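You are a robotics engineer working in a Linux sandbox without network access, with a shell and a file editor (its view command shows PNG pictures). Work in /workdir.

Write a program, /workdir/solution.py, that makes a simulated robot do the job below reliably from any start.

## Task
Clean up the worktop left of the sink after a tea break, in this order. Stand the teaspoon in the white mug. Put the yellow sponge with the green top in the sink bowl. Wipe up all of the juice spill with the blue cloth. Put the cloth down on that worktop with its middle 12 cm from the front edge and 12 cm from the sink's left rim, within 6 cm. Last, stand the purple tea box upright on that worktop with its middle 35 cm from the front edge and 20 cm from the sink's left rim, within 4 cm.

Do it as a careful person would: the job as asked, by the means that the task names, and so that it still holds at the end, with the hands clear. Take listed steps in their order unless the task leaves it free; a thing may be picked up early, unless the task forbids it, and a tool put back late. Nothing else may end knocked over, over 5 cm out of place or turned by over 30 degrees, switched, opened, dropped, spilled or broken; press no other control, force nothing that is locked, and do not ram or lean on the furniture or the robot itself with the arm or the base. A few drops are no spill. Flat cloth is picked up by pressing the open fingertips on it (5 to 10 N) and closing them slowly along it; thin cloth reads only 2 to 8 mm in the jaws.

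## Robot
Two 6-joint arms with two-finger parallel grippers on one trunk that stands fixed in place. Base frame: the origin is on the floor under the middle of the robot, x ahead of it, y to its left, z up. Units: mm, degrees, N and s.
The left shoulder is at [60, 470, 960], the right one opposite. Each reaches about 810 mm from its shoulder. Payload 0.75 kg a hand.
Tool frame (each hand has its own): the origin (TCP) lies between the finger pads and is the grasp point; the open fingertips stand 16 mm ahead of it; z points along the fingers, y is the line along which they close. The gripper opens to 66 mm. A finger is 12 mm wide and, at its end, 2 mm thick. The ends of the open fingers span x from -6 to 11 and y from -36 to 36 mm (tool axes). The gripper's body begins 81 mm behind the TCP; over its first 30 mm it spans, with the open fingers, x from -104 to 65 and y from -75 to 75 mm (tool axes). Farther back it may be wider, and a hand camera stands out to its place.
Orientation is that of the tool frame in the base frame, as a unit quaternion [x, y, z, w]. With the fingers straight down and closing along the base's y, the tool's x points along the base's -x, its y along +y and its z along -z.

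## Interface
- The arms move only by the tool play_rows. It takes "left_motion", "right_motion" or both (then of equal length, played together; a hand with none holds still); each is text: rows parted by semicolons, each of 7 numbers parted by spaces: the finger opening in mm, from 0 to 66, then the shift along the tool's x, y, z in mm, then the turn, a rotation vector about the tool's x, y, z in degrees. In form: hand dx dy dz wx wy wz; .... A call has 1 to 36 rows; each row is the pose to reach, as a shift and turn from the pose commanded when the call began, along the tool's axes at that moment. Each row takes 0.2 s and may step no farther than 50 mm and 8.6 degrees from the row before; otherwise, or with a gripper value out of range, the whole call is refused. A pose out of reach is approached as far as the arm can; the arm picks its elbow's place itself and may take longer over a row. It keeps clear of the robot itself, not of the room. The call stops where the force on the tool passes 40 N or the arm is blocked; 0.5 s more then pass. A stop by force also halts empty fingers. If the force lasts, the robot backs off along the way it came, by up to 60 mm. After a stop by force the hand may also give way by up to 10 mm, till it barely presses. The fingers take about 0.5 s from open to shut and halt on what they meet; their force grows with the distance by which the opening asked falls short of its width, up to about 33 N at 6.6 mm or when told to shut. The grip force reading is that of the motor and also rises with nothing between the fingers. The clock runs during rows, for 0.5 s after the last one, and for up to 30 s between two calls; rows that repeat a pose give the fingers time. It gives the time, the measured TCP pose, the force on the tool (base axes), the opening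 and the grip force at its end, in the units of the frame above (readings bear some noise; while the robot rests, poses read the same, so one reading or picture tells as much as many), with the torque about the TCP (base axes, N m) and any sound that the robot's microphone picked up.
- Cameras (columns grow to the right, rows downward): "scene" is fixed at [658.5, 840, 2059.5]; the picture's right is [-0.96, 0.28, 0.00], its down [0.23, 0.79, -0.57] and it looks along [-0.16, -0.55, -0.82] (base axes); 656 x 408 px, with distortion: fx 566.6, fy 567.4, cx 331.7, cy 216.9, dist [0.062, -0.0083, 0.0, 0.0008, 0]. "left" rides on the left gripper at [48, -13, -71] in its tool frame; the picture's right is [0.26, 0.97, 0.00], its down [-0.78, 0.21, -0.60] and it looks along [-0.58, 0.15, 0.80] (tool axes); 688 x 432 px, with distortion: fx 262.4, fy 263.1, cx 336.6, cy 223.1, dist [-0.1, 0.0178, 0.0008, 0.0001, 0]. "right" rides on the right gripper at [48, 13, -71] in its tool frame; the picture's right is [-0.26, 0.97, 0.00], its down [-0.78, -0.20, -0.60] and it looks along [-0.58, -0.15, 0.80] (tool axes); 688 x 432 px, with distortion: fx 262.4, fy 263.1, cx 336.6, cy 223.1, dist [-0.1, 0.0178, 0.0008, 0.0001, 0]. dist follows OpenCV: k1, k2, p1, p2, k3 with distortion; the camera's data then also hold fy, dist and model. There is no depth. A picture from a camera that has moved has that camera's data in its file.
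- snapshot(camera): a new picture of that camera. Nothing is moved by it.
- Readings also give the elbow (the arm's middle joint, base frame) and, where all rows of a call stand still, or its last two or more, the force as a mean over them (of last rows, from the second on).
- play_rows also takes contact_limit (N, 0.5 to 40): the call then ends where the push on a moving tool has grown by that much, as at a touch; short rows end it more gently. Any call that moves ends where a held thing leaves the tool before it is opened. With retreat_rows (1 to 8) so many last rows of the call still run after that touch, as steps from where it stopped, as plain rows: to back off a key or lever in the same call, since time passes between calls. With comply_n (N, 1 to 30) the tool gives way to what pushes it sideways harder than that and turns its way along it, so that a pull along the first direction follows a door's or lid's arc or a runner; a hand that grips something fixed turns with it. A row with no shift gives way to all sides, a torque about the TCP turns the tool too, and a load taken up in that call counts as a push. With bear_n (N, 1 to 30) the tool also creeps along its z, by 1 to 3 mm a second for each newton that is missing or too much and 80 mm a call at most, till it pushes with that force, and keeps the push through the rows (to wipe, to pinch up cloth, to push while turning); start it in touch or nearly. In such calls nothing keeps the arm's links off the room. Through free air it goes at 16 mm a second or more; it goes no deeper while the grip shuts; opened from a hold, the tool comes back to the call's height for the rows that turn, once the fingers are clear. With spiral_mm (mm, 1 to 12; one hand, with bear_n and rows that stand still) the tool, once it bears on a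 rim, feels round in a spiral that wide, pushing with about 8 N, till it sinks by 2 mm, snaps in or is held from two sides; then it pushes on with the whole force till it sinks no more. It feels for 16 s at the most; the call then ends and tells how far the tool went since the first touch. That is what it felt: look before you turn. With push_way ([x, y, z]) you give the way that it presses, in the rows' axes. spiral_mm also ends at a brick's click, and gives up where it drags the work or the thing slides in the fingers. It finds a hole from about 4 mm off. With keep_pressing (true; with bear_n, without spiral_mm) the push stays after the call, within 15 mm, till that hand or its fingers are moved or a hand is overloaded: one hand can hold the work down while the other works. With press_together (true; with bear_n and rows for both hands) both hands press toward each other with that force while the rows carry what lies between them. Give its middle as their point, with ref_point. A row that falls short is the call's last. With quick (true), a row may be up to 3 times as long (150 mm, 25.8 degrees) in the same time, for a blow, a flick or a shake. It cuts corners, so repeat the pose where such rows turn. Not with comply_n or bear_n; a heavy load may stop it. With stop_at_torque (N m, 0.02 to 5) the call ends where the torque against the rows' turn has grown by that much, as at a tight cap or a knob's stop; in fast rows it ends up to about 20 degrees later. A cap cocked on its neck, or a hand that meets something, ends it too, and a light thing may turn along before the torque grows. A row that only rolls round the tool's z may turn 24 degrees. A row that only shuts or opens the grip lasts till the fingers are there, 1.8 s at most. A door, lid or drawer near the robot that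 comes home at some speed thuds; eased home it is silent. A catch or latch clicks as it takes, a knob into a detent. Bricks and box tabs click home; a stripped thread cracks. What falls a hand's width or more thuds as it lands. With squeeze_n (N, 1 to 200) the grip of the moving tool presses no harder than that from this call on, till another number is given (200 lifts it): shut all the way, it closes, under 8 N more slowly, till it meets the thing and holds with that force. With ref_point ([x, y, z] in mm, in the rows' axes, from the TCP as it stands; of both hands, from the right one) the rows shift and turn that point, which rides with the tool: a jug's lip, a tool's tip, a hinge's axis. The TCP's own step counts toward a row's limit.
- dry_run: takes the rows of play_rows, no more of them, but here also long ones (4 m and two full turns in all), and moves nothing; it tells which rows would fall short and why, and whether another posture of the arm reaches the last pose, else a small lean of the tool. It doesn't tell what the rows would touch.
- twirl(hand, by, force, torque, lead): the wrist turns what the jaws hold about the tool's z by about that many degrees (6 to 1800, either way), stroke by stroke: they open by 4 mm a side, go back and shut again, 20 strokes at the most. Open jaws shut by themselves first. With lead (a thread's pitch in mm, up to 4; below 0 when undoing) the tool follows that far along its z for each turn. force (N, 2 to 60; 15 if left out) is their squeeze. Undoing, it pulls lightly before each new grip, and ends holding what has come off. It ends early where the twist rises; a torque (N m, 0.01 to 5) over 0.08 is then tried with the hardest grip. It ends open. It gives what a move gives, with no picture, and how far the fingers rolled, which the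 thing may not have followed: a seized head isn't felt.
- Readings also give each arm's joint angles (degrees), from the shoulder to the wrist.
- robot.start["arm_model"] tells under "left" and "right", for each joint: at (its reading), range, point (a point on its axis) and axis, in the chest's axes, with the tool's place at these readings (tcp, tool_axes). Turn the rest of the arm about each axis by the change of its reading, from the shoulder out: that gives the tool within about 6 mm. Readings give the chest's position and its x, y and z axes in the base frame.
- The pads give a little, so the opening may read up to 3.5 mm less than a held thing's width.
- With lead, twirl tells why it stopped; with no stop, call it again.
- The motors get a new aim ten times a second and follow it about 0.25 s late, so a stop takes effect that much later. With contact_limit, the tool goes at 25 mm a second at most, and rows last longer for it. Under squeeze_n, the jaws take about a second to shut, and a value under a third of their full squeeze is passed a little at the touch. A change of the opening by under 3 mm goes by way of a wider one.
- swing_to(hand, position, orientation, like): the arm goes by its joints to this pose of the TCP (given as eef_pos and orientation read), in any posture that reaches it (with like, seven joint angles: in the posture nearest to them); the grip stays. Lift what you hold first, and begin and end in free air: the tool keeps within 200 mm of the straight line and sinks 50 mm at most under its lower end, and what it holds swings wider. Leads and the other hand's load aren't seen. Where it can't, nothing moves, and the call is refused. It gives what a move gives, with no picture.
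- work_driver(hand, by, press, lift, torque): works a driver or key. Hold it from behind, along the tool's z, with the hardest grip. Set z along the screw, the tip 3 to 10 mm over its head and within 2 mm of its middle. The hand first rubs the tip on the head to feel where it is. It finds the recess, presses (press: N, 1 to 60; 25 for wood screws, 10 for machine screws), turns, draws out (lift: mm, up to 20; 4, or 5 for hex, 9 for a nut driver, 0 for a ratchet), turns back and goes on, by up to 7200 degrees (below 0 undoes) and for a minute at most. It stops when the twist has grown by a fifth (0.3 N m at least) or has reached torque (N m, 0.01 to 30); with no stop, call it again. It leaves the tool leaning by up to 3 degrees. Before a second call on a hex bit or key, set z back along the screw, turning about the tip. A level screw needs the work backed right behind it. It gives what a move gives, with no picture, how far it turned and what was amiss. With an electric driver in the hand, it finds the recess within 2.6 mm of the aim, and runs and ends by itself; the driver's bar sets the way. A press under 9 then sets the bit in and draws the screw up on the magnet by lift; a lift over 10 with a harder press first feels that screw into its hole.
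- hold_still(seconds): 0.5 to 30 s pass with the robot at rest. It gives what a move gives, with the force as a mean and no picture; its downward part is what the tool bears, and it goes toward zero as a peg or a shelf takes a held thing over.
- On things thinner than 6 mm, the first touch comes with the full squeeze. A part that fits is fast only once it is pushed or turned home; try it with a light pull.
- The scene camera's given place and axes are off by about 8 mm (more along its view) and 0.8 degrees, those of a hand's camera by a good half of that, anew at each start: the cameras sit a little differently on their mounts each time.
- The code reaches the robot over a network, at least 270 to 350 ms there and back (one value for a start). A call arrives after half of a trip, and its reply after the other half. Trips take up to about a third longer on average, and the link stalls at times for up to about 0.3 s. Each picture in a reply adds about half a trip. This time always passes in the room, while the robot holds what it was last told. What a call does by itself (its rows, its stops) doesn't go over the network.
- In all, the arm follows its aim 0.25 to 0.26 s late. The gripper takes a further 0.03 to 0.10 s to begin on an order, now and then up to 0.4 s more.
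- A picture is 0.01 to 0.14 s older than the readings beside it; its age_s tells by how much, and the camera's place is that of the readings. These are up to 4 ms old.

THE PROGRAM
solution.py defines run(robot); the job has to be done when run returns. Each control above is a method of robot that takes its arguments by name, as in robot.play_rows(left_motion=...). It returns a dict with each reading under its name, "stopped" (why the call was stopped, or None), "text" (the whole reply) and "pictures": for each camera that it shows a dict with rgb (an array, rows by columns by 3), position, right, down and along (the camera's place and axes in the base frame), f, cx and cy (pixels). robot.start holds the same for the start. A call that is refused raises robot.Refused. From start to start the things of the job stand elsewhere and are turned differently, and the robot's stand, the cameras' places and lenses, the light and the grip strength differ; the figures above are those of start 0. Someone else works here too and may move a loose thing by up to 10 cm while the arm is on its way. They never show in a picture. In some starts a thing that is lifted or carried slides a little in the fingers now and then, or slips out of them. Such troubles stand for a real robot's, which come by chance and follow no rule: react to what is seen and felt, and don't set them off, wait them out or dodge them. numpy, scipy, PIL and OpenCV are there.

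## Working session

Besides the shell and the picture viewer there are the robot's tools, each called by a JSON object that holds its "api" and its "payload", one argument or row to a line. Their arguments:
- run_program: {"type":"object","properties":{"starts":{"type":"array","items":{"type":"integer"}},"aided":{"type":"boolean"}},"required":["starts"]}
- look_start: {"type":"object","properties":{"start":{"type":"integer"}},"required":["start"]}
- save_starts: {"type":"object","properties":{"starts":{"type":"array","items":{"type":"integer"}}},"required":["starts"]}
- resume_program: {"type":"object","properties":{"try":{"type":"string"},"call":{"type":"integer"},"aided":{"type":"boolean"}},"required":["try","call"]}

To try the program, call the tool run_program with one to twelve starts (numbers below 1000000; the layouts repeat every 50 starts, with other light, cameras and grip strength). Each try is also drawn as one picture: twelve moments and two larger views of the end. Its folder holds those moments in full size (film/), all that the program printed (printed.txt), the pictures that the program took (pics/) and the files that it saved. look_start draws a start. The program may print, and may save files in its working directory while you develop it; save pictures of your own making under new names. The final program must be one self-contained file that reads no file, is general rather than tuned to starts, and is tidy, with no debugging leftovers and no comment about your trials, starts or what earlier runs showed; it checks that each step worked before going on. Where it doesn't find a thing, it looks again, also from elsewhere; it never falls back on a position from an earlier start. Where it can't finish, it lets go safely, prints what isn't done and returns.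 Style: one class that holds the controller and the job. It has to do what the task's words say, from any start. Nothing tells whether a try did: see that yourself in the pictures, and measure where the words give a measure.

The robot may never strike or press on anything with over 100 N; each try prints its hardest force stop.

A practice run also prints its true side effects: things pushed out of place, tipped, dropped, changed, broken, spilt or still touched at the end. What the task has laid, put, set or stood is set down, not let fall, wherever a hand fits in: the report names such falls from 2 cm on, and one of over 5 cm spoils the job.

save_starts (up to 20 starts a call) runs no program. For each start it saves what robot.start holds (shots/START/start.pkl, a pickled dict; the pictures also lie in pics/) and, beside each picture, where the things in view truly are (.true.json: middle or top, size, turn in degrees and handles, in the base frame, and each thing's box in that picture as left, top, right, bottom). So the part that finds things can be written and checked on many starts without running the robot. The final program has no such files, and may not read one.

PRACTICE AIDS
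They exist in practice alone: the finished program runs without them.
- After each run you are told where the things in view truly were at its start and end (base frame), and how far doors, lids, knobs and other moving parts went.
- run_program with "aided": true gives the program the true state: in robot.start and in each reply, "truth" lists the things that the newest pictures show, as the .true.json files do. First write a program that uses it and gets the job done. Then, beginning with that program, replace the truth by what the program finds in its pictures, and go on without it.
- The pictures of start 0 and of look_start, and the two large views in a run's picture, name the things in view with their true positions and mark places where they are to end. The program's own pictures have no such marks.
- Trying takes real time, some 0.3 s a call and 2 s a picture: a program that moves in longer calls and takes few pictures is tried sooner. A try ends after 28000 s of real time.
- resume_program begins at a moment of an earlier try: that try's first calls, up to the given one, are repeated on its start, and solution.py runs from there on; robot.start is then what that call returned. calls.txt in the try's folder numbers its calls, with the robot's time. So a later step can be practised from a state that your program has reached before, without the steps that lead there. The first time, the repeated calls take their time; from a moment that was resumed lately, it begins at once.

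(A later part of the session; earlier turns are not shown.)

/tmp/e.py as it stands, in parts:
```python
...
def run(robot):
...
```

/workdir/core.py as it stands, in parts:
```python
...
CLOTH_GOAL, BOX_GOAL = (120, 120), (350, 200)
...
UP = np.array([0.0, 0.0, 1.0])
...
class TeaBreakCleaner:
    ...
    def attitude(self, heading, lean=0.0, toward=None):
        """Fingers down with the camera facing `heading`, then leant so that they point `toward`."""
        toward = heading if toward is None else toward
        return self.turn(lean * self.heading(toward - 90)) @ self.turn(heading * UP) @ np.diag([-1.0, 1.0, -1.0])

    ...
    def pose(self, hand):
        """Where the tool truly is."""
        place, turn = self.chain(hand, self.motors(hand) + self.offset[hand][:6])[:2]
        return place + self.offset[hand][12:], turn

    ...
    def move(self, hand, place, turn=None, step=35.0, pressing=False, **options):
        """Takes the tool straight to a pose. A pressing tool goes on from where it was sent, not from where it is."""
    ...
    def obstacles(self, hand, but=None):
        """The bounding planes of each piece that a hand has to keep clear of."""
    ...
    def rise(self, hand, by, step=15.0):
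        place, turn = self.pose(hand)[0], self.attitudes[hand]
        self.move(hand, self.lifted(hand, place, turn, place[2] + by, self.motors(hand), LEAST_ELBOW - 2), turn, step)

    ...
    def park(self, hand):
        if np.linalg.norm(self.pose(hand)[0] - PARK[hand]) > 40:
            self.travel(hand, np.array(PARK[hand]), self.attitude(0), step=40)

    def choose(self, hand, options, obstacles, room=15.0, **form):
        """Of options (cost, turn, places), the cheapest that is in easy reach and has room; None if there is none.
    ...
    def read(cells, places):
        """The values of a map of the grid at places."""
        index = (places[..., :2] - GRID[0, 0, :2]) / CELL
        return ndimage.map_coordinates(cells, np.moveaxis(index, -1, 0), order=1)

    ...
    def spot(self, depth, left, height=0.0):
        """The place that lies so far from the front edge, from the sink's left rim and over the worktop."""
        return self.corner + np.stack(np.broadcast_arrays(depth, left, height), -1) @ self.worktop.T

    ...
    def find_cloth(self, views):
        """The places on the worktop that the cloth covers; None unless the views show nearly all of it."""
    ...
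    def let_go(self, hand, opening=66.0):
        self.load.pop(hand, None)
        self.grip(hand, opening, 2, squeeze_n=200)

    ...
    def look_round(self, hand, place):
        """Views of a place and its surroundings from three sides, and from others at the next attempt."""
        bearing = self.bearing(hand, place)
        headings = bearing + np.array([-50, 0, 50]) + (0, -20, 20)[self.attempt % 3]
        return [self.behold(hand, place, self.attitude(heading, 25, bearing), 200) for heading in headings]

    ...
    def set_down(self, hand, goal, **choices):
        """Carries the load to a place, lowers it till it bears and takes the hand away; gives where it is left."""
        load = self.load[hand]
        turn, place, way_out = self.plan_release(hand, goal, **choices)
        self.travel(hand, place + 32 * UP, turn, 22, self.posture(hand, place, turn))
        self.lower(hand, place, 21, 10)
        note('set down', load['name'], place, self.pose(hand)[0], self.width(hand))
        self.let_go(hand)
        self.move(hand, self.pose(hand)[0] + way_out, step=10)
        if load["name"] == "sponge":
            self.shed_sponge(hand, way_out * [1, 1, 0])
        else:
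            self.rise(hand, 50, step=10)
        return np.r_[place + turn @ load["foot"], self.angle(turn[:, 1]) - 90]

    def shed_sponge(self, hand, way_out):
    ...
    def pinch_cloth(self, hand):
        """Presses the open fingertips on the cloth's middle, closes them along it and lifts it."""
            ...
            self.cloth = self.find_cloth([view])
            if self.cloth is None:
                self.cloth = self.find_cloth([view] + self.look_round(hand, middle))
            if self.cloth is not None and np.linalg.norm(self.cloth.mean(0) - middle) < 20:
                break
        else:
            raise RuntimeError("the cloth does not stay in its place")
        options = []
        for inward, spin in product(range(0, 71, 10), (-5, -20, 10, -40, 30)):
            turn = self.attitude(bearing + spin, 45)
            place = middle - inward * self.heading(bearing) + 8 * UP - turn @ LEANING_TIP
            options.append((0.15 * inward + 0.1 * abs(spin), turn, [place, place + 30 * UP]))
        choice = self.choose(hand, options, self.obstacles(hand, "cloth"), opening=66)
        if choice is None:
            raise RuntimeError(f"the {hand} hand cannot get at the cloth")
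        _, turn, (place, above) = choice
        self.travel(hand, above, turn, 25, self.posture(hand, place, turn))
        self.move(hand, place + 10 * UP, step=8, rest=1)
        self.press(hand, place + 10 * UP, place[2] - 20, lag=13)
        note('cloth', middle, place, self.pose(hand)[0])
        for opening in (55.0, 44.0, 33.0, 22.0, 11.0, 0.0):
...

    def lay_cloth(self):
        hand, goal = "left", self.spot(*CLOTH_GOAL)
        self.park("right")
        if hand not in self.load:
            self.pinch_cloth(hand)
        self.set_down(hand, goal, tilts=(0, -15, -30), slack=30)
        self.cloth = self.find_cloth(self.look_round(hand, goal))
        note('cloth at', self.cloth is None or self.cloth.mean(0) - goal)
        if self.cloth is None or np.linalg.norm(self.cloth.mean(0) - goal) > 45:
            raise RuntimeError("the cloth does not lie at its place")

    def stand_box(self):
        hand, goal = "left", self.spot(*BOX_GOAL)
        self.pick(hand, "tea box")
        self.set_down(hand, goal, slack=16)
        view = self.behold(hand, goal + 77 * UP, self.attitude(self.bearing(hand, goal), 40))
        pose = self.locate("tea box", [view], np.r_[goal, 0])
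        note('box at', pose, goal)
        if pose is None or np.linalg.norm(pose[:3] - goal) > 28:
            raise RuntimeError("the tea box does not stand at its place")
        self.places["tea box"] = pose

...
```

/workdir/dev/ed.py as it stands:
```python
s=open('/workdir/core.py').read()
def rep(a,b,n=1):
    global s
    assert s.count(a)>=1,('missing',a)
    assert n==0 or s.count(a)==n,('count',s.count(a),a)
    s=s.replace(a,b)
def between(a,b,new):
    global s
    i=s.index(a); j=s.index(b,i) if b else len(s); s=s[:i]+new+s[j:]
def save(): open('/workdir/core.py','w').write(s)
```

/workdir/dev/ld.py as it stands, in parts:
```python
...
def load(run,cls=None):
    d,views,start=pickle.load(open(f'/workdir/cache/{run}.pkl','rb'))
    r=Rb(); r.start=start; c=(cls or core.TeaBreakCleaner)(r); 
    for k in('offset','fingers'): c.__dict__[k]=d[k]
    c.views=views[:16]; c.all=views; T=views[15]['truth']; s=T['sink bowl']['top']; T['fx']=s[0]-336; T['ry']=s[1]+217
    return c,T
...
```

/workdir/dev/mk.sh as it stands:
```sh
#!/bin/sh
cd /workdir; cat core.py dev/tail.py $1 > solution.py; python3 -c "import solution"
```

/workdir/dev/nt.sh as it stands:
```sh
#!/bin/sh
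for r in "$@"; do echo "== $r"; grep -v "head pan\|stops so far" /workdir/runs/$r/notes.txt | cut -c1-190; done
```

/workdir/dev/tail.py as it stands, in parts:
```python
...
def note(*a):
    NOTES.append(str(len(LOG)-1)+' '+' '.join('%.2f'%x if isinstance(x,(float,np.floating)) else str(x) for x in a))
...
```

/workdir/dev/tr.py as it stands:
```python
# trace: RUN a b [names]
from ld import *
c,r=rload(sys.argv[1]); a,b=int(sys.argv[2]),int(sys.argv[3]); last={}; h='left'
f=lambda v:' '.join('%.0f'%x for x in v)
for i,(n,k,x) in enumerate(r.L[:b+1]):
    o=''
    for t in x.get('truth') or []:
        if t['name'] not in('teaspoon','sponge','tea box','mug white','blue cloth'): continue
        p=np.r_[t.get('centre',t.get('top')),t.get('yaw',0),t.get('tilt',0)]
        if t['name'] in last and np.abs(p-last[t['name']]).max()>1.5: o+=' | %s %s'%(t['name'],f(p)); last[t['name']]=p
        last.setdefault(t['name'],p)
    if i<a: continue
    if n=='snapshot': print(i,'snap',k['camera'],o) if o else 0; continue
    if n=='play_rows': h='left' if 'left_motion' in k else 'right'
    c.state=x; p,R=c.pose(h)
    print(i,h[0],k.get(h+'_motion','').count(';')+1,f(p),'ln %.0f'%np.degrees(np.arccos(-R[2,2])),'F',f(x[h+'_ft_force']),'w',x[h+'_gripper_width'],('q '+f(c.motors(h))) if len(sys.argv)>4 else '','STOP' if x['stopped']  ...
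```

View /workdir/v/a.jpg

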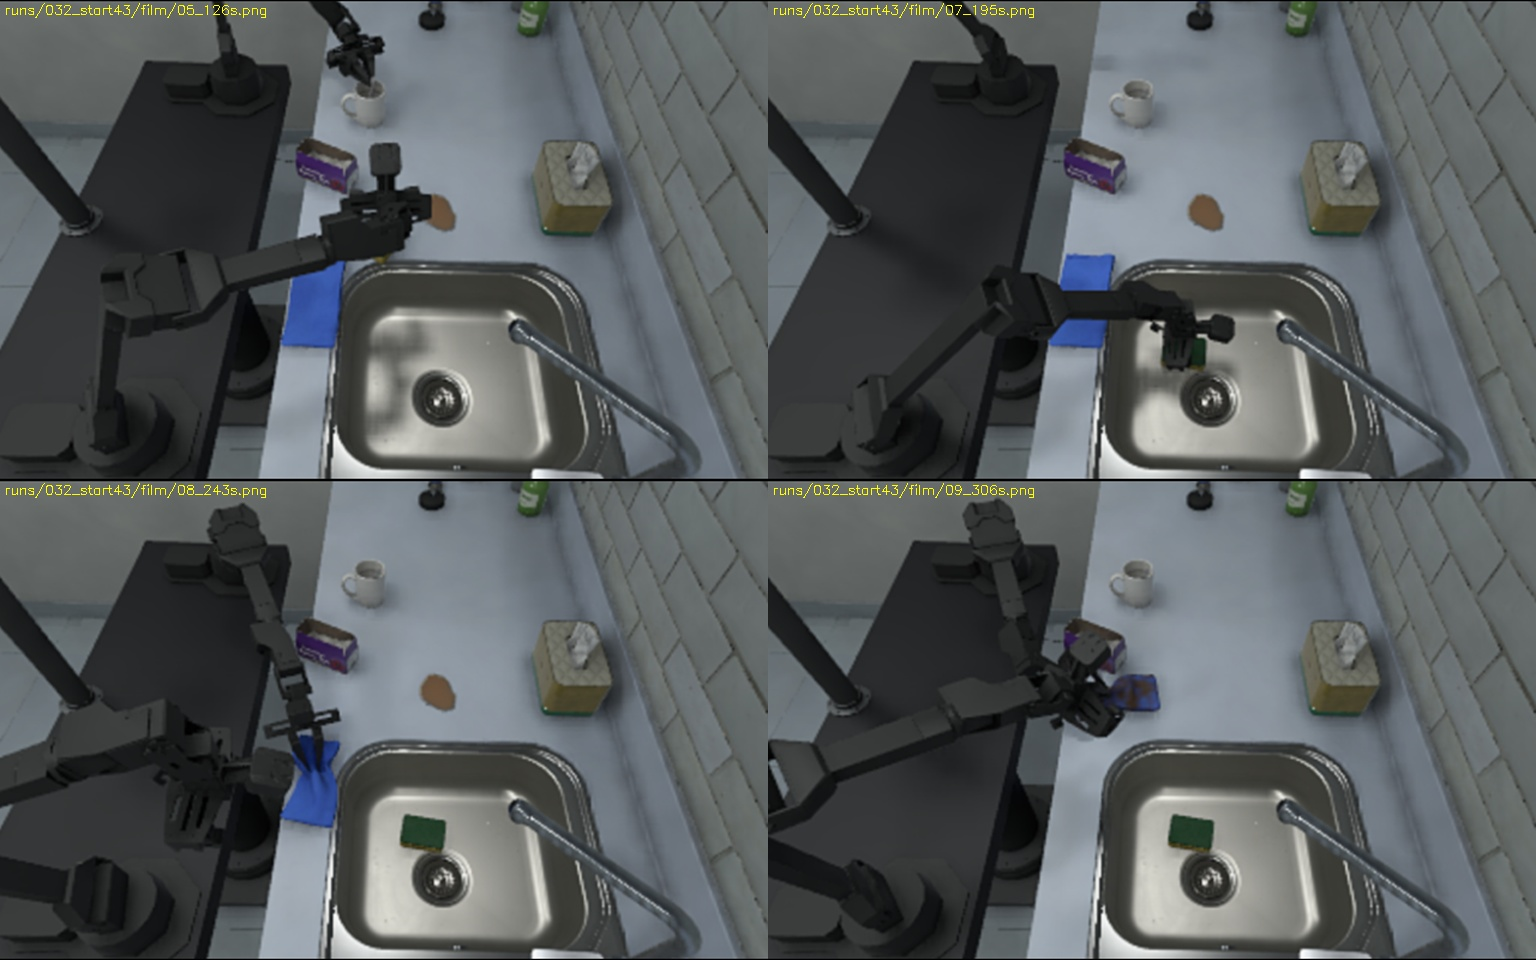

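```bash
cd /workdir; python3 - <<'E'
exec(open('dev/ed.py').read())
rep('''        for inward, spin in product(range(0, 71, 10), (-5, -20, 10, -40, 30)):
            turn = self.attitude(bearing + spin, 45)
''','''        for inward, spin, lean in product(range(0, 71, 10), (-5, -20, 10, -40, 30), (45, 30, 15, 0)):
            turn = self.attitude(bearing + spin, lean)
''')
rep('''            options.append((0.15 * inward + 0.1 * abs(spin), turn, [place, place + 30 * UP]))''',
'''            options.append((0.15 * inward + 0.1 * abs(spin) + 0.2 * (45 - lean), turn, [place, place + 30 * UP]))''')
rep('''self.choose(hand, options, self.obstacles(hand, "cloth"), opening=66)''','''self.choose(hand, options, self.obstacles(hand, "cloth"), 25, opening=66)''')
rep('''        self.let_go(hand)
        self.move(hand, self.pose(hand)[0] + way_out, step=10)
''','''        if load["name"] == "sponge":
            # The sponge slides in the fingers till their tips bear, and these must not scrape as they open.
            self.rise(hand, 3)
        self.let_go(hand)
        self.move(hand, self.pose(hand)[0] + way_out, step=10)
''')
between('    def lay_cloth(self):','    def stand_box(self):','''    def cloth_lies_at(self, goal):
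        note('cloth at', self.cloth is None or self.cloth.mean(0) - goal)
        return self.cloth is not None and np.linalg.norm(self.cloth.mean(0) - goal) < 45

    def lay_cloth(self):
        hand, goal = "left", self.spot(*CLOTH_GOAL)
        self.park("right")
        if not self.cloth_lies_at(goal):
            if hand not in self.load:
                self.pinch_cloth(hand)
            self.set_down(hand, goal, tilts=(0, -15, -30), slack=30)
        self.cloth = self.find_cloth(self.look_round(hand, goal))
        if not self.cloth_lies_at(goal):
            raise RuntimeError("the cloth does not lie at its place")

''')
save()
E
diff dev/core_v8.py core.py; sh dev/nt.sh 028_start253 | grep -i "sponge\|sound\|thud"; cat runs/028_start253/printed.txt; cd dev; python3 tr.py 028_start253 80 100 | head -20; sed -n 1,200p mock.py
```

```text
1083a1084,1086
>         if load["name"] == "sponge":
>             # The sponge slides in the fingers till their tips bear, and these must not scrape as they open.
>             self.rise(hand, 3)
1270,1271c1273,1274
<         for inward, spin in product(range(0, 71, 10), (-5, -20, 10, -40, 30)):
<             turn = self.attitude(bearing + spin, 45)
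---
>         for inward, spin, lean in product(range(0, 71, 10), (-5, -20, 10, -40, 30), (45, 30, 15, 0)):
>             turn = self.attitude(bearing + spin, lean)
1273,1274c1276,1277
<             options.append((0.15 * inward + 0.1 * abs(spin), turn, [place, place + 30 * UP]))
<         choice = self.choose(hand, options, self.obstacles(hand, "cloth"), opening=66)
---
>             options.append((0.15 * inward + 0.1 * abs(spin) + 0.2 * (45 - lean), turn, [place, place + 30 * UP]))
>         choice = self.choose(hand, options, self.obstacles(hand, "cloth"), 25, opening=66)
1337a1341,1344
>     def cloth_lies_at(self, goal):
>         note('cloth at', self.cloth is None or self.cloth.mean(0) - goal)
>         return self.cloth is not None and np.linalg.norm(self.cloth.mean(0) - goal) < 45
> 
1341,1343c1348,1351
<         if hand not in self.load:
<             self.pinch_cloth(hand)
<         self.set_down(hand, goal, tilts=(0, -15, -30), slack=30)
---
>         if not self.cloth_lies_at(goal):
>             if hand not in self.load:
>                 self.pinch_cloth(hand)
>             self.set_down(hand, goal, tilts=(0, -15, -30), slack=30)
1345,1346c1353
<         note('cloth at', self.cloth is None or self.cloth.mean(0) - goal)
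<         if self.cloth is None or np.linalg.norm(self.cloth.mean(0) - goal) > 45:
---
>         if not self.cloth_lies_at(goal):
88 sponge found [385.2  85.2 850.   80. ] closer [-0.6 -0.4  0.  -0.5] 0.99 shift [ 0.4  0.6 -0.2]
90 sponge gripped [-4.7  0.6 -3.2] 55.60
139 sponge found [376.5  83.  850.   75. ] closer [-0.3 -1.   0.   0.5] 0.99 shift [ 0.9 -0.  -0.4]
141 sponge gripped [0.1 1.8 1.6] 29.10
154 set down sponge [ 595.8 -208.2  732.5] [ 598.  -208.1  729.3] 26.50
163 sponge area 8144.00
put the sponge in the sink: the right arm was stopped: stopped in row 4 (right hand): the held thing left the tool; the commanded pose is now the measured one
The job is done.
80 l 14 595 293 1051 ln 45 F -1 -1 6 w 66.2   
82 l 20 271 477 1129 ln 0 F 11 -0 6 w 66.2   
83 r 19 375 24 963 ln 25 F -14 -21 -4 w 66.1   
85 r 4 383 81 922 ln 30 F -8 -13 2 w 66.1   
86 r 4 384 81 914 ln 30 F 5 6 7 w 66.1   
87 r 2 384 78 904 ln 30 F 5 8 6 w 66.1   
89 r 7 385 83 880 ln 31 F 3 6 9 w 66.1    | sponge 389 81 871 0 0
90 r 6 384 82 877 ln 31 F 4 8 9 w 55.6   
91 r 5 384 80 902 ln 29 F 6 7 -6 w 53.2    | sponge 389 79 884 0 0
92 r 31 385 81 927 ln 29 F 8 12 5 w 47.3  STOP  | sponge 394 76 879 0 0
93 r 1 385 81 924 ln 29 F -2 -4 -1 w 32.9    | sponge 385 77 877 0 0
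94 l 2 269 477 1129 ln 0 F -1 -0 -3 w 66.2    | sponge 381 78 877 0 0
95 l 2 271 477 1127 ln 0 F -9 1 -9 w 66.2    | sponge 377 79 877 0 0
96 l 2 273 477 1126 ln 0 F 11 -1 8 w 66.2    | sponge 374 80 876 0 0
97 r 2 385 80 923 ln 29 F -5 -6 -3 w 66.1    | sponge 383 78 866 0 0
98 r 6 383 80 973 ln 29 F -4 -2 -10 w 66.1   
99 r 4 381 75 1023 ln 29 F -2 -5 -9 w 66.1   
100 r 14 310 -310 1139 ln 1 F 12 9 9 w 66.1   
# kinematic mock: python3 mock.py first last [jitter]
import sys,io,contextlib,time; sys.path[:0]=['/workdir','/workdir/dev']
import core,pickle,numpy as np; from core import *; from lay import layout
np.set_printoptions(precision=0,suppress=True,linewidth=200)
N=[]; core.note=lambda *a:N.append(a)
class R:
    class Refused(Exception): pass
    def hold_still(s,**k): return s.start
START=pickle.load(open('/workdir/shots/0/start.pkl','rb'))
MUGS={5:(139,433,88),10:(152,444,124),14:(250,470,0),16:(160,450,150),17:(162,508,168),18:(200,450,60)}
class M(TeaBreakCleaner):
    def __init__(s,n,seed=None):
        r=R(); r.start=START; s.q={h:np.array(START[h+'_joint angles'])[JOINTS] for h in HANDS}; super().__init__(r)
        fx,ry,P,T=layout(n); s.corner=np.array([fx,ry,850.]); s.worktop=np.eye(3); s.sink=116
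        C=np.array(T['sponge']['corners']); P['sponge'][3]=s.angle(max([C[1]-C[0],C[2]-C[1]],key=lambda v:np.linalg.norm(v[:2])))
        P['spoon'][:3]+=45*s.heading(P['spoon'][3])
        if 'mug' not in P: m=MUGS[n]; P['mug']=np.array([fx+m[0],ry+m[1],850,m[2]])
        if seed is not None and seed>=10:
            nfx,nry={1:(340,-100),2:(290,0),3:(340,0)}[seed//10]
            for k in P: P[k][:2]+=[nfx-fx,nry-ry]
            fx,ry=nfx,nry; s.corner=np.array([fx,ry,850.])
        if seed is not None and seed%10:
            g=np.random.default_rng(seed*100+n)
            for h in HANDS: s.offset[h][:6]=g.normal(0,[1,.3,.3,2,2,2])
            for k in P:
                for _ in range(50):
                    p=P[k]+np.r_[g.uniform(-30,30,2),0,g.uniform(0,360)]; pts=np.concatenate(s.placed(THINGS[k][0][1],p))
                    O=[ConvexHull(x).equations for o in P if o!=k for x in s.placed(THINGS[o][0][1],P[o])]
                    if s.clearance(pts,O)>12 and pts[:,0].min()>fx-12: P[k]=p; break
        if seed is not None and 5<=seed<10:
            for _ in range(200):
                p=P['spoon']+np.r_[g.uniform(70,100)*s.heading(s.bearing('left',P['spoon'])+g.uniform(-60,60)),g.uniform(0,360)]
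                if s.clearance(np.concatenate(s.placed(THINGS['spoon'][0][1],p)),[ConvexHull(x).equations for o in P if o!='spoon' for x in s.placed(THINGS[o][0][1],P[o])])>8: P['spoon']=p; break
            s.note='r%.0f'%np.hypot(P['spoon'][0]-60,P['spoon'][1]-470); s.sink_sponge=s.wipe_spill=s.lay_cloth=s.stand_box=lambda:0
        s.T=P; s.P0={k:v.copy() for k,v in P.items()}
        xy=GRID[...,:2]-[fx,ry]; s.tc=GRID[(abs(xy[...,0]-54)<52)&(abs(xy[...,1]+103)<105)]+850*UP
        s.ts=np.hypot((xy[...,0]-311)/38,(xy[...,1]-138)/50)<1; s.W={}; s.rows=0; s.tag=''; s.pos=[]
    def warn(s,k,v):
        import inspect; st=[f.function for f in inspect.stack(0)[2:7]]; k=k+'@'+'<'.join(x[:9] for x in st if x not in('move','run','<module>','<listcomp>','succeeds'))[:40]; s.W[k]=min(s.W.get(k,1e9),round(v))
    def motors(s,h,pose=None): return s.q[h]
    def width(s,h): return s.opening[h]%50 and s.opening[h] or {'spoon':7.4,'sponge':55,'cloth':9,'tea box':60}[s.tag]
    def pick(s,h,n):
        s.tag=GRIPS[n].thing; super().pick(h,n)
        if n!=s.tag: print('fetch',h[0],s.pos[-1].split(':')[1])
    def pinch_cloth(s,h): s.tag='cloth'; super().pinch_cloth(h)
    def play(s,h,path,rest=0,**o):
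        if not len(path): return
        Q=np.r_[[s.q[h]],path]; s.rows+=len(path); p,t=s.chain(h,Q+s.offset[h][:6])[:2]; lo,hi=s.model[h]['range'].T
        if np.linalg.norm(np.diff(p,axis=0),axis=1).max()>46 or np.linalg.norm(s.turn_vector(t[1:]@t[:-1].transpose(0,2,1)),axis=1).max()>8: s.warn('ROW',0)
        m=np.minimum(Q-lo,hi-Q).min()
        if m<1: s.warn('limit',m)
        if Q[:,2].min()<36: s.warn('elbow',Q[:,2].min())
        if (np.abs(Q[:,4]).min()<6 or np.ptp(np.sign(Q[:,4]))) and (h in s.load and s.tag!='spoon' or len(Q)<4): s.warn('wrist',np.abs(Q[:,4]).min())
        B=s.body(h,Q,loaded=not(h in s.load and len(s.load[h]['points'])>300 and s.tag=='spoon')); Bh=(p[:,None]+HAND@t.transpose(0,2,1)).reshape(-1,3); over=lambda B:(B[:,0]>s.corner[0])&((B[:,1]>s.corner[1]-55)|(B[:,0]<s.corner[0]+150))
        for X,lim in((B,846),(Bh,852)):
            if over(X).any() and X[over(X),2].min()<lim-(3 if X is B else 0) and s.tag!='cloth': s.warn('top',X[over(X),2].min()-850)
        d=s.clearance(Bh,[ConvexHull(x+s.model[h]['point'][1]).equations for x in STAND])
        if d<8: s.warn('trunk',d)
        if Q[:,2].max()>150: s.warn('folded',-Q[:,2].max())
        for k,v in s.T.items():
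            X=Bh if k==s.tag or (k,s.tag)==('mug','spoon') and p[:,2].min()<1065 and np.ptp(p[:,:2],axis=0).max()<50 else B
            d=s.clearance(X,[ConvexHull(x).equations for x in s.placed(THINGS[k][0][1],v)])
            if d<5: s.warn('hit '+k,d)
        if h in s.load and s.tag=='tea box':
            tl=np.degrees(np.arccos((t[:,2]@s.load[h]['turn'][2]).clip(-1,1))).max()
            if tl>4: s.warn('tilt',-tl)
        s.q[h]=s.aim[h]=Q[-1]
    def press(s,h,place,lowest,lag=4):
        if s.tag=='tea box' and h not in s.load: return s.move(h,np.r_[place[:2],lowest])
        a=np.r_[place[:2],lowest+{3:3,4:11,13:20}.get(lag,22)]; s.move(h,a); return a
    def take(s,h,n,pts,foot):
        s.yaw0=s.T.pop(n)[3] if n!='cloth' else 0; super().take(h,n,pts,foot); s.foot0=s.load[h]['foot'].copy(); s.pos.append((f'sk{(s.angle(s.attitudes[h][:,1])-s.yaw0)%180-90:.0f},sd{np.degrees(np.arcsin(s.attitudes[h][2,1])):.0f},' if n=='spoon' else '')+f'{n[:3]}{h[0]}:ln{np.degrees(np.arccos(min(1,-s.attitudes[h][2,2]))):.0f},e{s.q[h][2]:.0f}')
    def let_go(s,h,opening=66.):
        if h in s.load:
            L=s.load[h]; p,t=s.pose(h); f=p+t@L['foot']
            if L['name']=='cloth': s.tc=(p+L['points']@t.T)*[1,1,0]+850*UP
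            elif abs(f[2]-850)<15 and (t@L['turn'].T)[2,2]>.8: f=p+t@s.foot0; s.T[L['name']]=np.r_[f[:2],850,s.yaw0+s.angle((t@L['turn'].T)[:,0])]
            if L['name'] in('cloth','tea box'): s.pos.append('d%.0f'%np.linalg.norm((f-s.spot(*(CLOTH_GOAL if L['name']=='cloth' else BOX_GOAL)))[:2]))
        super().let_go(h,opening)
    def look(s,h): return {'hand':h}
    def glance(s,h): return s.look(h)
    def colours(s,v): return np.zeros((4,4))
    def project(s,*a): return np.zeros(2)
    def locate(s,n,v,near=None): return s.T.get(n)
    def evidence(s,*a): pass
    def refine(s,n,p,*a): return p
    def support(s,*a): return 1,1
    def spoon_stands(s,*a): return 'spoon' not in s.T
    def sponge_lies_at(s,*a): return 'sponge' not in s.T
    def share(s,*a): return np.linalg.norm(GRID[...,:2]-s.spot(270,-160)[:2],axis=2)<40
    def find_cloth(s,v): return s.tc
    def find_juice(s,v,*a): s.spill=s.ts=s.ts&False
    def take_stock(s):
        s.tag=''; s.survey(); s.places=dict(s.T); s.cloth,s.spill=s.tc,s.ts
if __name__=='__main__':
  for seed in ([None] if len(sys.argv)<4 else map(int,sys.argv[3].split(','))):
    for n in range(int(sys.argv[1]),int(sys.argv[2])+1):
        m=M(n,seed); f=io.StringIO(); t=time.time()
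        try:
            with contextlib.redirect_stdout(f): m.run()
        except RuntimeError as e: print('CRASH',e)
        msg=list(dict.fromkeys(l.split(': ',1)[-1][:45] for l in f.getvalue().split('\n') if l and l!='The job is done.'))
        if seed is None or m.W or msg: print(n,seed or '',' '.join(m.pos) if seed is None else getattr(m,'note',''),m.W or '',msg or '','%.0fs'%(time.time()-t))
```

```bash
cd /workdir/dev; nproc; cat > mock2.py <<'E'
from mock import *
class N2(M):
    once=True
    def pinch_cloth(s,h):
        super().pinch_cloth(h)
        if s.once: s.once=False; raise RuntimeError('forced')
for seed in [None]+list(map(int,sys.argv[3].split(','))):
  for n in range(int(sys.argv[1]),int(sys.argv[2])+1):
    m=N2(n,seed); f=io.StringIO(); t=time.time()
    with contextlib.redirect_stdout(f): m.run()
    msg=list(dict.fromkeys(l.split(': ',1)[-1][:45] for l in f.getvalue().split('\n') if l and l!='The job is done.' and 'forced' not in l))
    if seed is None or m.W or msg: print(n,seed or '',' '.join(m.pos[-7:]),m.W or '',msg or '','%.0fs'%(time.time()-t))
E
export OMP_NUM_THREADS=1 OPENBLAS_NUM_THREADS=1; (timeout 550 python3 mock2.py 0 9 1 > /tmp/m1 2>&1 &  timeout 550 python3 mock2.py 10 19 1 > /tmp/m2 2>&1; wait); cat /tmp/m1 /tmp/m2 | cut -c1-260
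```

```text
2
0  spor:ln10,e55 clol:ln45,e54 d0 clol:ln15,e68 d0 teal:ln48,e72 d0   7s
1  spor:ln15,e63 clol:ln45,e64 d0 clol:ln15,e81 d0 teal:ln48,e132 d0   6s
2  spor:ln25,e55 clol:ln45,e54 d0 clol:ln0,e48 d30 teal:ln48,e61 d0   5s
3  spor:ln30,e60 clol:ln45,e54 d0 clol:ln15,e70 d0 teal:ln48,e79 d16   6s
4  spor:ln10,e62 clol:ln45,e53 d0 clol:ln15,e68 d0 teal:ln44,e134 d0   6s
5  spor:ln0,e65 clol:ln45,e48 d13 clol:ln15,e61 d20 teal:ln44,e130 d0 {'folded@insert_sp<stand_spo<achieves': -153, 'folded@rise<insert_sp<stand_spo': -153}  7s
6  spor:ln40,e52 clol:ln45,e64 d0 clol:ln15,e79 d0 teal:ln48,e139 d0   6s
7  spor:ln40,e50 clol:ln45,e54 d0 clol:ln15,e70 d0 teal:ln48,e116 d0 {'hit tea box@wipe<wipe_spil<achieves': -5}  5s
8  spor:ln20,e58 clol:ln45,e54 d0 clol:ln30,e88 d0 teal:ln48,e130 d5   6s
9  spor:ln15,e56 clol:ln45,e53 d0 clol:ln15,e65 d0 teal:ln48,e125 d0   5s
4 1 spor:ln15,e62 clol:ln45,e53 d0 clol:ln30,e87 d0 teal:ln48,e122 d0  ['fetch l ln25,e57', 'the spoon has to be gripped anew to go into t'] 7s
5 1 spor:ln0,e57 clol:ln45,e53 d0 clol:ln15,e68 d0 teal:ln48,e80 d0 {'hit tea box@settle<approach<pick<pick': 4, 'hit tea box@lower<pick<pick<stand_spo': 4, 'hit tea box@press<lower<pick<pick': -3, 'hit mug@press<lower<pick<pick': 0, 'hit tea box@pick<pick<sta
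6 1 spor:ln20,e62 clol:ln45,e64 d0 clol:ln0,e60 d10 teal:ln40,e135 d0  ['fetch l ln25,e55', 'the spoon has to be gripped anew to go into t'] 8s
7 1 spor:ln40,e49 clol:ln45,e54 d0 clol:ln45,e96 d0 teal:ln44,e121 d5 {'hit tea box@wipe<wipe_spil<achieves': -4} ['fetch l ln38,e65', 'the spoon has to be gripped anew to go into t'] 6s
9 1 spor:ln40,e44 clol:ln45,e53 d0 clol:ln15,e68 d0 teal:ln48,e135 d0  ['fetch l ln25,e71', 'the spoon has to be gripped anew to go into t'] 8s
10  spor:ln10,e57 clol:ln45,e65 d0 clol:ln0,e61 d0 teal:ln48,e130 d0   6s
11  spor:ln5,e55 clol:ln45,e48 d0 clol:ln15,e68 d10 teal:ln48,e128 d0   6s
12  spor:ln20,e57 clol:ln45,e48 d0 clol:ln30,e87 d0 teal:ln48,e123 d0 {'elbow@clings<shed_spon<set_down<sink_spon': 32, 'elbow@travel<park<sink_spon<achieves': 32}  6s
13  spor:ln10,e59 clol:ln45,e48 d0 clol:ln15,e68 d0 teal:ln48,e80 d0   6s
14  spor:ln15,e55 clol:ln45,e64 d0 clol:ln15,e81 d0 teal:ln48,e138 d0   6s
15  spor:ln10,e61 clol:ln45,e53 d0 clol:ln15,e68 d10 teal:ln48,e127 d0   6s
16  spor:ln10,e56 clol:ln45,e53 d0 clol:ln30,e87 d0 teal:ln48,e90 d0  ['fetch l ln10,e76'] 4s
17  spor:ln10,e48 clol:ln45,e53 d0 clol:ln15,e67 d10 teal:ln48,e73 d0   6s
18  spor:ln10,e55 clol:ln45,e48 d0 clol:ln15,e67 d10 teal:ln48,e132 d0 {'folded@insert_sp<stand_spo<achieves': -151, 'folded@rise<insert_sp<stand_spo': -151} ['fetch l ln38,e55', 'the spoon has to be gripped anew to go into t'] 8s
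19  spor:ln20,e54 clol:ln45,e48 d40 clol:ln15,e51 d30 teal:ln48,e92 d0   7s
10 1 spor:ln15,e60 clol:ln45,e64 d0 clol:ln30,e97 d0 teal:ln48,e86 d0  ['fetch l ln25,e63', 'the spoon has to be gripped anew to go into t'] 7s
11 1 spor:ln5,e52 clol:ln45,e48 d0 clol:ln15,e68 d0 teal:ln48,e130 d0  ['fetch l ln25,e60', 'the spoon has to be gripped anew to go into t'] 7s
12 1 spor:ln10,e59 clol:ln45,e48 d0 clol:ln30,e87 d0 teal:ln48,e112 d11 {'hit mug@wipe<wipe_spil<achieves': 0}  5s
15 1 spor:ln5,e57 clol:ln45,e48 d0 clol:ln0,e46 d20 teal:ln48,e131 d0 {'elbow@clings<shed_spon<set_down<sink_spon': 31}  7s
19 1 spor:ln10,e63 clol:ln45,e48 d40 clol:ln15,e50 d30 teal:ln48,e111 d0 {'hit tea box@press<lower<set_down<lay_cloth': 2, 'hit tea box@set_down<lay_cloth<achieves': 3}  8s
```

```bash
cd /workdir; cat > dev/e_repinch.py <<'E'
def experiment(c,r):
    f=c.pinch_cloth; once=[1]
    def g(h):
        f(h)
        if once: once.pop(); raise RuntimeError('forced')
    c.pinch_cloth=g; c.run()
E
sh dev/mk.sh dev/e_repinch.py
```

```text
(no output)
```

{"api": "run_program", "payload": {
  "starts": [93,71,57,69,75,84],
  "aided": true
}}

```text
start 93: the program ran to its end; ended at 547 s after 295 calls; force stops 0; side effects: none; picture: runs/033_start93/film.png
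truly, at the start (base frame, mm): teaspoon middle [536.0, 196.0, 857.0], turned -19.0 degrees; sponge middle [477.0, -57.0, 866.0]; sink bowl top [625.0, -317.0, 712.0], turned -90.0 degrees; blue cloth middle [344.0, -203.0, 856.0], its own corners [[295.0, -90.0, 851.0], [297.0, -108.0, 860.0], [311.0, -93.0, 857.0], [309.0, -98.0, 855.0]], 27% lying open; left worktop top [638.0, 530.0, 850.0], turned -90.0 degrees; tea box middle [340.0, 141.0, 889.0], turned 154.0 degrees; sink plug middle [610.0, 809.0, 873.0], turned -90.0 degrees; dish brush middle [615.0, 994.0, 870.0], turned -85.0 degrees; mug middle [417.0, 350.0, 897.0], turned -169.0 degrees
truly, at the end (base frame, mm): teaspoon middle [443.0, 338.0, 919.0], turned 117.0 degrees; sponge middle [555.0, -257.0, 726.0]; sink bowl top [625.0, -317.0, 712.0], turned -90.0 degrees; blue cloth middle [406.0, -16.0, 866.0], its own corners [[305.0, -33.0, 852.0], [324.0, -34.0, 858.0], [315.0, -20.0, 858.0], [314.0, -21.0, 855.0]], 20% lying open; left worktop top [638.0, 530.0, 850.0], turned -90.0 degrees; tea box middle [634.0, 101.0, 889.0], turned 147.0 degrees; mug middle [417.0, 350.0, 897.0], turned -169.0 degrees
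truly, parts that move: tap lever turns from 0 (shut) to 24 (open) degrees: -0 at the start, -0 to -0 on the way, -0 at the end; left sink cupboard door turns from 0 (shut) to 105 (open) degrees: 0 at the start, 0 to 0 on the way, 0 at the end; tap spout turns from 0 (shut) to 100 (open) degrees: 0 at the start, 0 to 0 on the way, 0 at the end
wipe up the juice: forced
The job is done.

start 71: the program ran to its end; ended at 578 s after 310 calls; force stops 0; side effects: none; picture: runs/033_start71/film.png
truly, at the start (base frame, mm): teaspoon middle [573.0, 154.0, 857.0], turned 6.0 degrees; mug white top [575.0, 381.0, 857.0], turned -159.0 degrees; sponge middle [350.0, -29.0, 866.0]; sink bowl top [625.0, -317.0, 712.0], turned -90.0 degrees; blue cloth middle [344.0, -203.0, 856.0], its own corners [[295.0, -90.0, 851.0], [297.0, -108.0, 860.0], [311.0, -93.0, 857.0], [309.0, -98.0, 855.0]], 27% lying open; tea box middle [423.0, 123.0, 889.0], turned -75.0 degrees; mug middle [558.0, 374.0, 897.0], turned -159.0 degrees
truly, at the end (base frame, mm): sponge middle [557.0, -265.0, 725.0]; sink bowl top [625.0, -317.0, 712.0], turned -90.0 degrees; blue cloth middle [402.0, 2.0, 863.0], its own corners [[288.0, 20.0, 851.0], [306.0, 29.0, 876.0], [301.0, 41.0, 863.0], [303.0, 33.0, 860.0]], 23% lying open; tea box middle [636.0, 98.0, 889.0], turned -33.0 degrees
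truly, parts that move: tap lever turns from 0 (shut) to 24 (open) degrees: -0 at the start, -0 to -0 on the way, -0 at the end; left sink cupboard door turns from 0 (shut) to 105 (open) degrees: 0 at the start, 0 to 0 on the way, 0 at the end; tap spout turns from 0 (shut) to 100 (open) degrees: 0 at the start, 0 to 0 on the way, 0 at the end
wipe up the juice: forced
The job is done.

start 57: the program ran to its end; ended at 539 s after 304 calls; force stops 0; side effects: none; picture: runs/033_start57/film.png
truly, at the start (base frame, mm): teaspoon middle [477.0, 83.0, 857.0], turned -113.0 degrees; mug white top [665.0, 377.0, 857.0], turned 76.0 degrees; sponge middle [379.0, 99.0, 866.0]; sink bowl top [675.0, -267.0, 712.0], turned -90.0 degrees; blue cloth middle [394.0, -153.0, 856.0], its own corners [[345.0, -40.0, 851.0], [347.0, -58.0, 860.0], [361.0, -43.0, 857.0], [359.0, -48.0, 855.0]], 27% lying open; tea box middle [446.0, 201.0, 889.0], turned 0.0 degrees; mug middle [670.0, 394.0, 897.0], turned 76.0 degrees
truly, at the end (base frame, mm): teaspoon middle [683.0, 372.0, 919.0], turned 151.0 degrees; mug white top [665.0, 377.0, 857.0], turned 76.0 degrees; sponge middle [608.0, -210.0, 742.0]; sink bowl top [675.0, -267.0, 712.0], turned -90.0 degrees; blue cloth middle [456.0, 51.0, 863.0], its own corners [[353.0, 33.0, 851.0], [358.0, 47.0, 860.0], [351.0, 64.0, 857.0], [362.0, 48.0, 855.0]], 24% lying open; tea box middle [684.0, 145.0, 889.0], turned -27.0 degrees
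truly, parts that move: tap lever turns from 0 (shut) to 24 (open) degrees: -0 at the start, -0 to -0 on the way, -0 at the end; tap spout turns from 0 (shut) to 100 (open) degrees: 0 at the start, 0 to 0 on the way, 0 at the end
wipe up the juice: forced
The job is done.

start 69: the program ran to its end; ended at 671 s after 362 calls; force stops 0; side effects: none; picture: runs/033_start69/film.png
truly, at the start (base frame, mm): teaspoon middle [478.0, 105.0, 857.0], turned -106.0 degrees; sponge middle [447.0, -21.0, 866.0]; sink bowl top [625.0, -317.0, 712.0], turned -90.0 degrees; blue cloth middle [344.0, -203.0, 856.0], its own corners [[295.0, -90.0, 851.0], [297.0, -108.0, 860.0], [311.0, -93.0, 857.0], [309.0, -98.0, 855.0]], 27% lying open; left worktop top [638.0, 530.0, 850.0], turned -90.0 degrees; tea box middle [350.0, 107.0, 889.0], turned -127.0 degrees; mug middle [399.0, 310.0, 897.0], turned 21.0 degrees
truly, at the end (base frame, mm): teaspoon middle [409.0, 291.0, 925.0], turned 140.0 degrees; sponge middle [553.0, -260.0, 726.0]; sink bowl top [625.0, -317.0, 712.0], turned -90.0 degrees; blue cloth middle [418.0, -10.0, 864.0], its own corners [[417.0, 102.0, 851.0], [410.0, 82.0, 859.0], [436.0, 86.0, 857.0], [430.0, 86.0, 854.0]], 22% lying open; left worktop top [638.0, 530.0, 850.0], turned -90.0 degrees; tea box middle [634.0, 102.0, 889.0], turned 147.0 degrees; mug middle [399.0, 310.0, 897.0], turned 21.0 degrees
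truly, parts that move: tap lever turns from 0 (shut) to 24 (open) degrees: -0 at the start, -0 to -0 on the way, -0 at the end; left sink cupboard door turns from 0 (shut) to 105 (open) degrees: 0 at the start, 0 to 0 on the way, 0 at the end; tap spout turns from 0 (shut) to 100 (open) degrees: 0 at the start, 0 to 0 on the way, 0 at the end
wipe up the juice: forced
stand the tea box at its place: the left arm was stopped: stopped in row 10 (left hand): the held thing left the tool; the commanded pose is now the measured one
The job is done.

start 75: the program ran to its end; ended at 844 s after 465 calls; force stops 0; side effects: none; picture: runs/033_start75/film.png
truly, at the start (base frame, mm): teaspoon middle [500.0, 131.0, 857.0], turned -167.0 degrees; sponge middle [417.0, -39.0, 866.0]; sink bowl top [625.0, -317.0, 712.0], turned -90.0 degrees; blue cloth middle [344.0, -203.0, 856.0], its own corners [[295.0, -90.0, 851.0], [297.0, -108.0, 860.0], [311.0, -93.0, 857.0], [309.0, -98.0, 855.0]], 27% lying open; left worktop top [638.0, 530.0, 850.0], turned -90.0 degrees; tea box middle [360.0, 103.0, 889.0], turned -101.0 degrees; mug middle [489.0, 291.0, 897.0], turned -11.0 degrees
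truly, at the end (base frame, mm): sponge middle [555.0, -262.0, 725.0]; sink bowl top [625.0, -317.0, 712.0], turned -90.0 degrees; blue cloth middle [444.0, 6.0, 864.0], its own corners [[352.0, -64.0, 865.0], [377.0, 93.0, 851.0], [410.0, 83.0, 851.0], [355.0, -26.0, 876.0]], 26% lying open; left worktop top [638.0, 530.0, 850.0], turned -90.0 degrees; tea box middle [635.0, 99.0, 889.0], turned -33.0 degrees; mug middle [489.0, 291.0, 897.0], turned -11.0 degrees
truly, parts that move: tap lever turns from 0 (shut) to 24 (open) degrees: -0 at the start, -0 to -0 on the way, -0 at the end; left sink cupboard door turns from 0 (shut) to 105 (open) degrees: 0 at the start, 0 to 0 on the way, 0 at the end; tap spout turns from 0 (shut) to 100 (open) degrees: 0 at the start, 0 to 0 on the way, 0 at the end
wipe up the juice: forced
put the cloth down: the cloth does not lie at its place
put the cloth down: the cloth does not lie at its place
put the cloth down: the cloth does not lie at its place
The job is done.

start 84: the program ran to its end; ended at 507 s after 291 calls; force stops 0; side effects: none; picture: runs/033_start84/film.png
truly, at the start (base frame, mm): teaspoon middle [421.0, 217.0, 857.0], turned 84.0 degrees; mug white top [535.0, 256.0, 857.0], turned -23.0 degrees; sponge middle [347.0, 22.0, 866.0]; sink bowl top [625.0, -317.0, 712.0], turned -90.0 degrees; blue cloth middle [344.0, -203.0, 856.0], its own corners [[295.0, -90.0, 851.0], [297.0, -108.0, 860.0], [311.0, -93.0, 857.0], [309.0, -98.0, 855.0]], 27% lying open; tea box middle [329.0, 172.0, 889.0], turned -79.0 degrees; mug middle [552.0, 249.0, 897.0], turned -23.0 degrees
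truly, at the end (base frame, mm): teaspoon middle [553.0, 250.0, 919.0], turned 153.0 degrees; mug white top [535.0, 256.0, 857.0], turned -23.0 degrees; sponge middle [560.0, -261.0, 725.0]; sink bowl top [625.0, -317.0, 712.0], turned -90.0 degrees; blue cloth middle [400.0, 19.0, 865.0], its own corners [[438.0, 40.0, 851.0], [301.0, 2.0, 851.0], [396.0, 36.0, 851.0], [408.0, 37.0, 851.0]], 23% lying open; tea box middle [631.0, 93.0, 889.0], turned -3.0 degrees; mug middle [552.0, 249.0, 897.0], turned -23.0 degrees
truly, parts that move: tap lever turns from 0 (shut) to 24 (open) degrees: -0 at the start, -0 to -0 on the way, -0 at the end; left sink cupboard door turns from 0 (shut) to 105 (open) degrees: 0 at the start, 0 to 0 on the way, 0 at the end; tap spout turns from 0 (shut) to 100 (open) degrees: 0 at the start, 0 to 0 on the way, 0 at the end
wipe up the juice: forced
The job is done.
```

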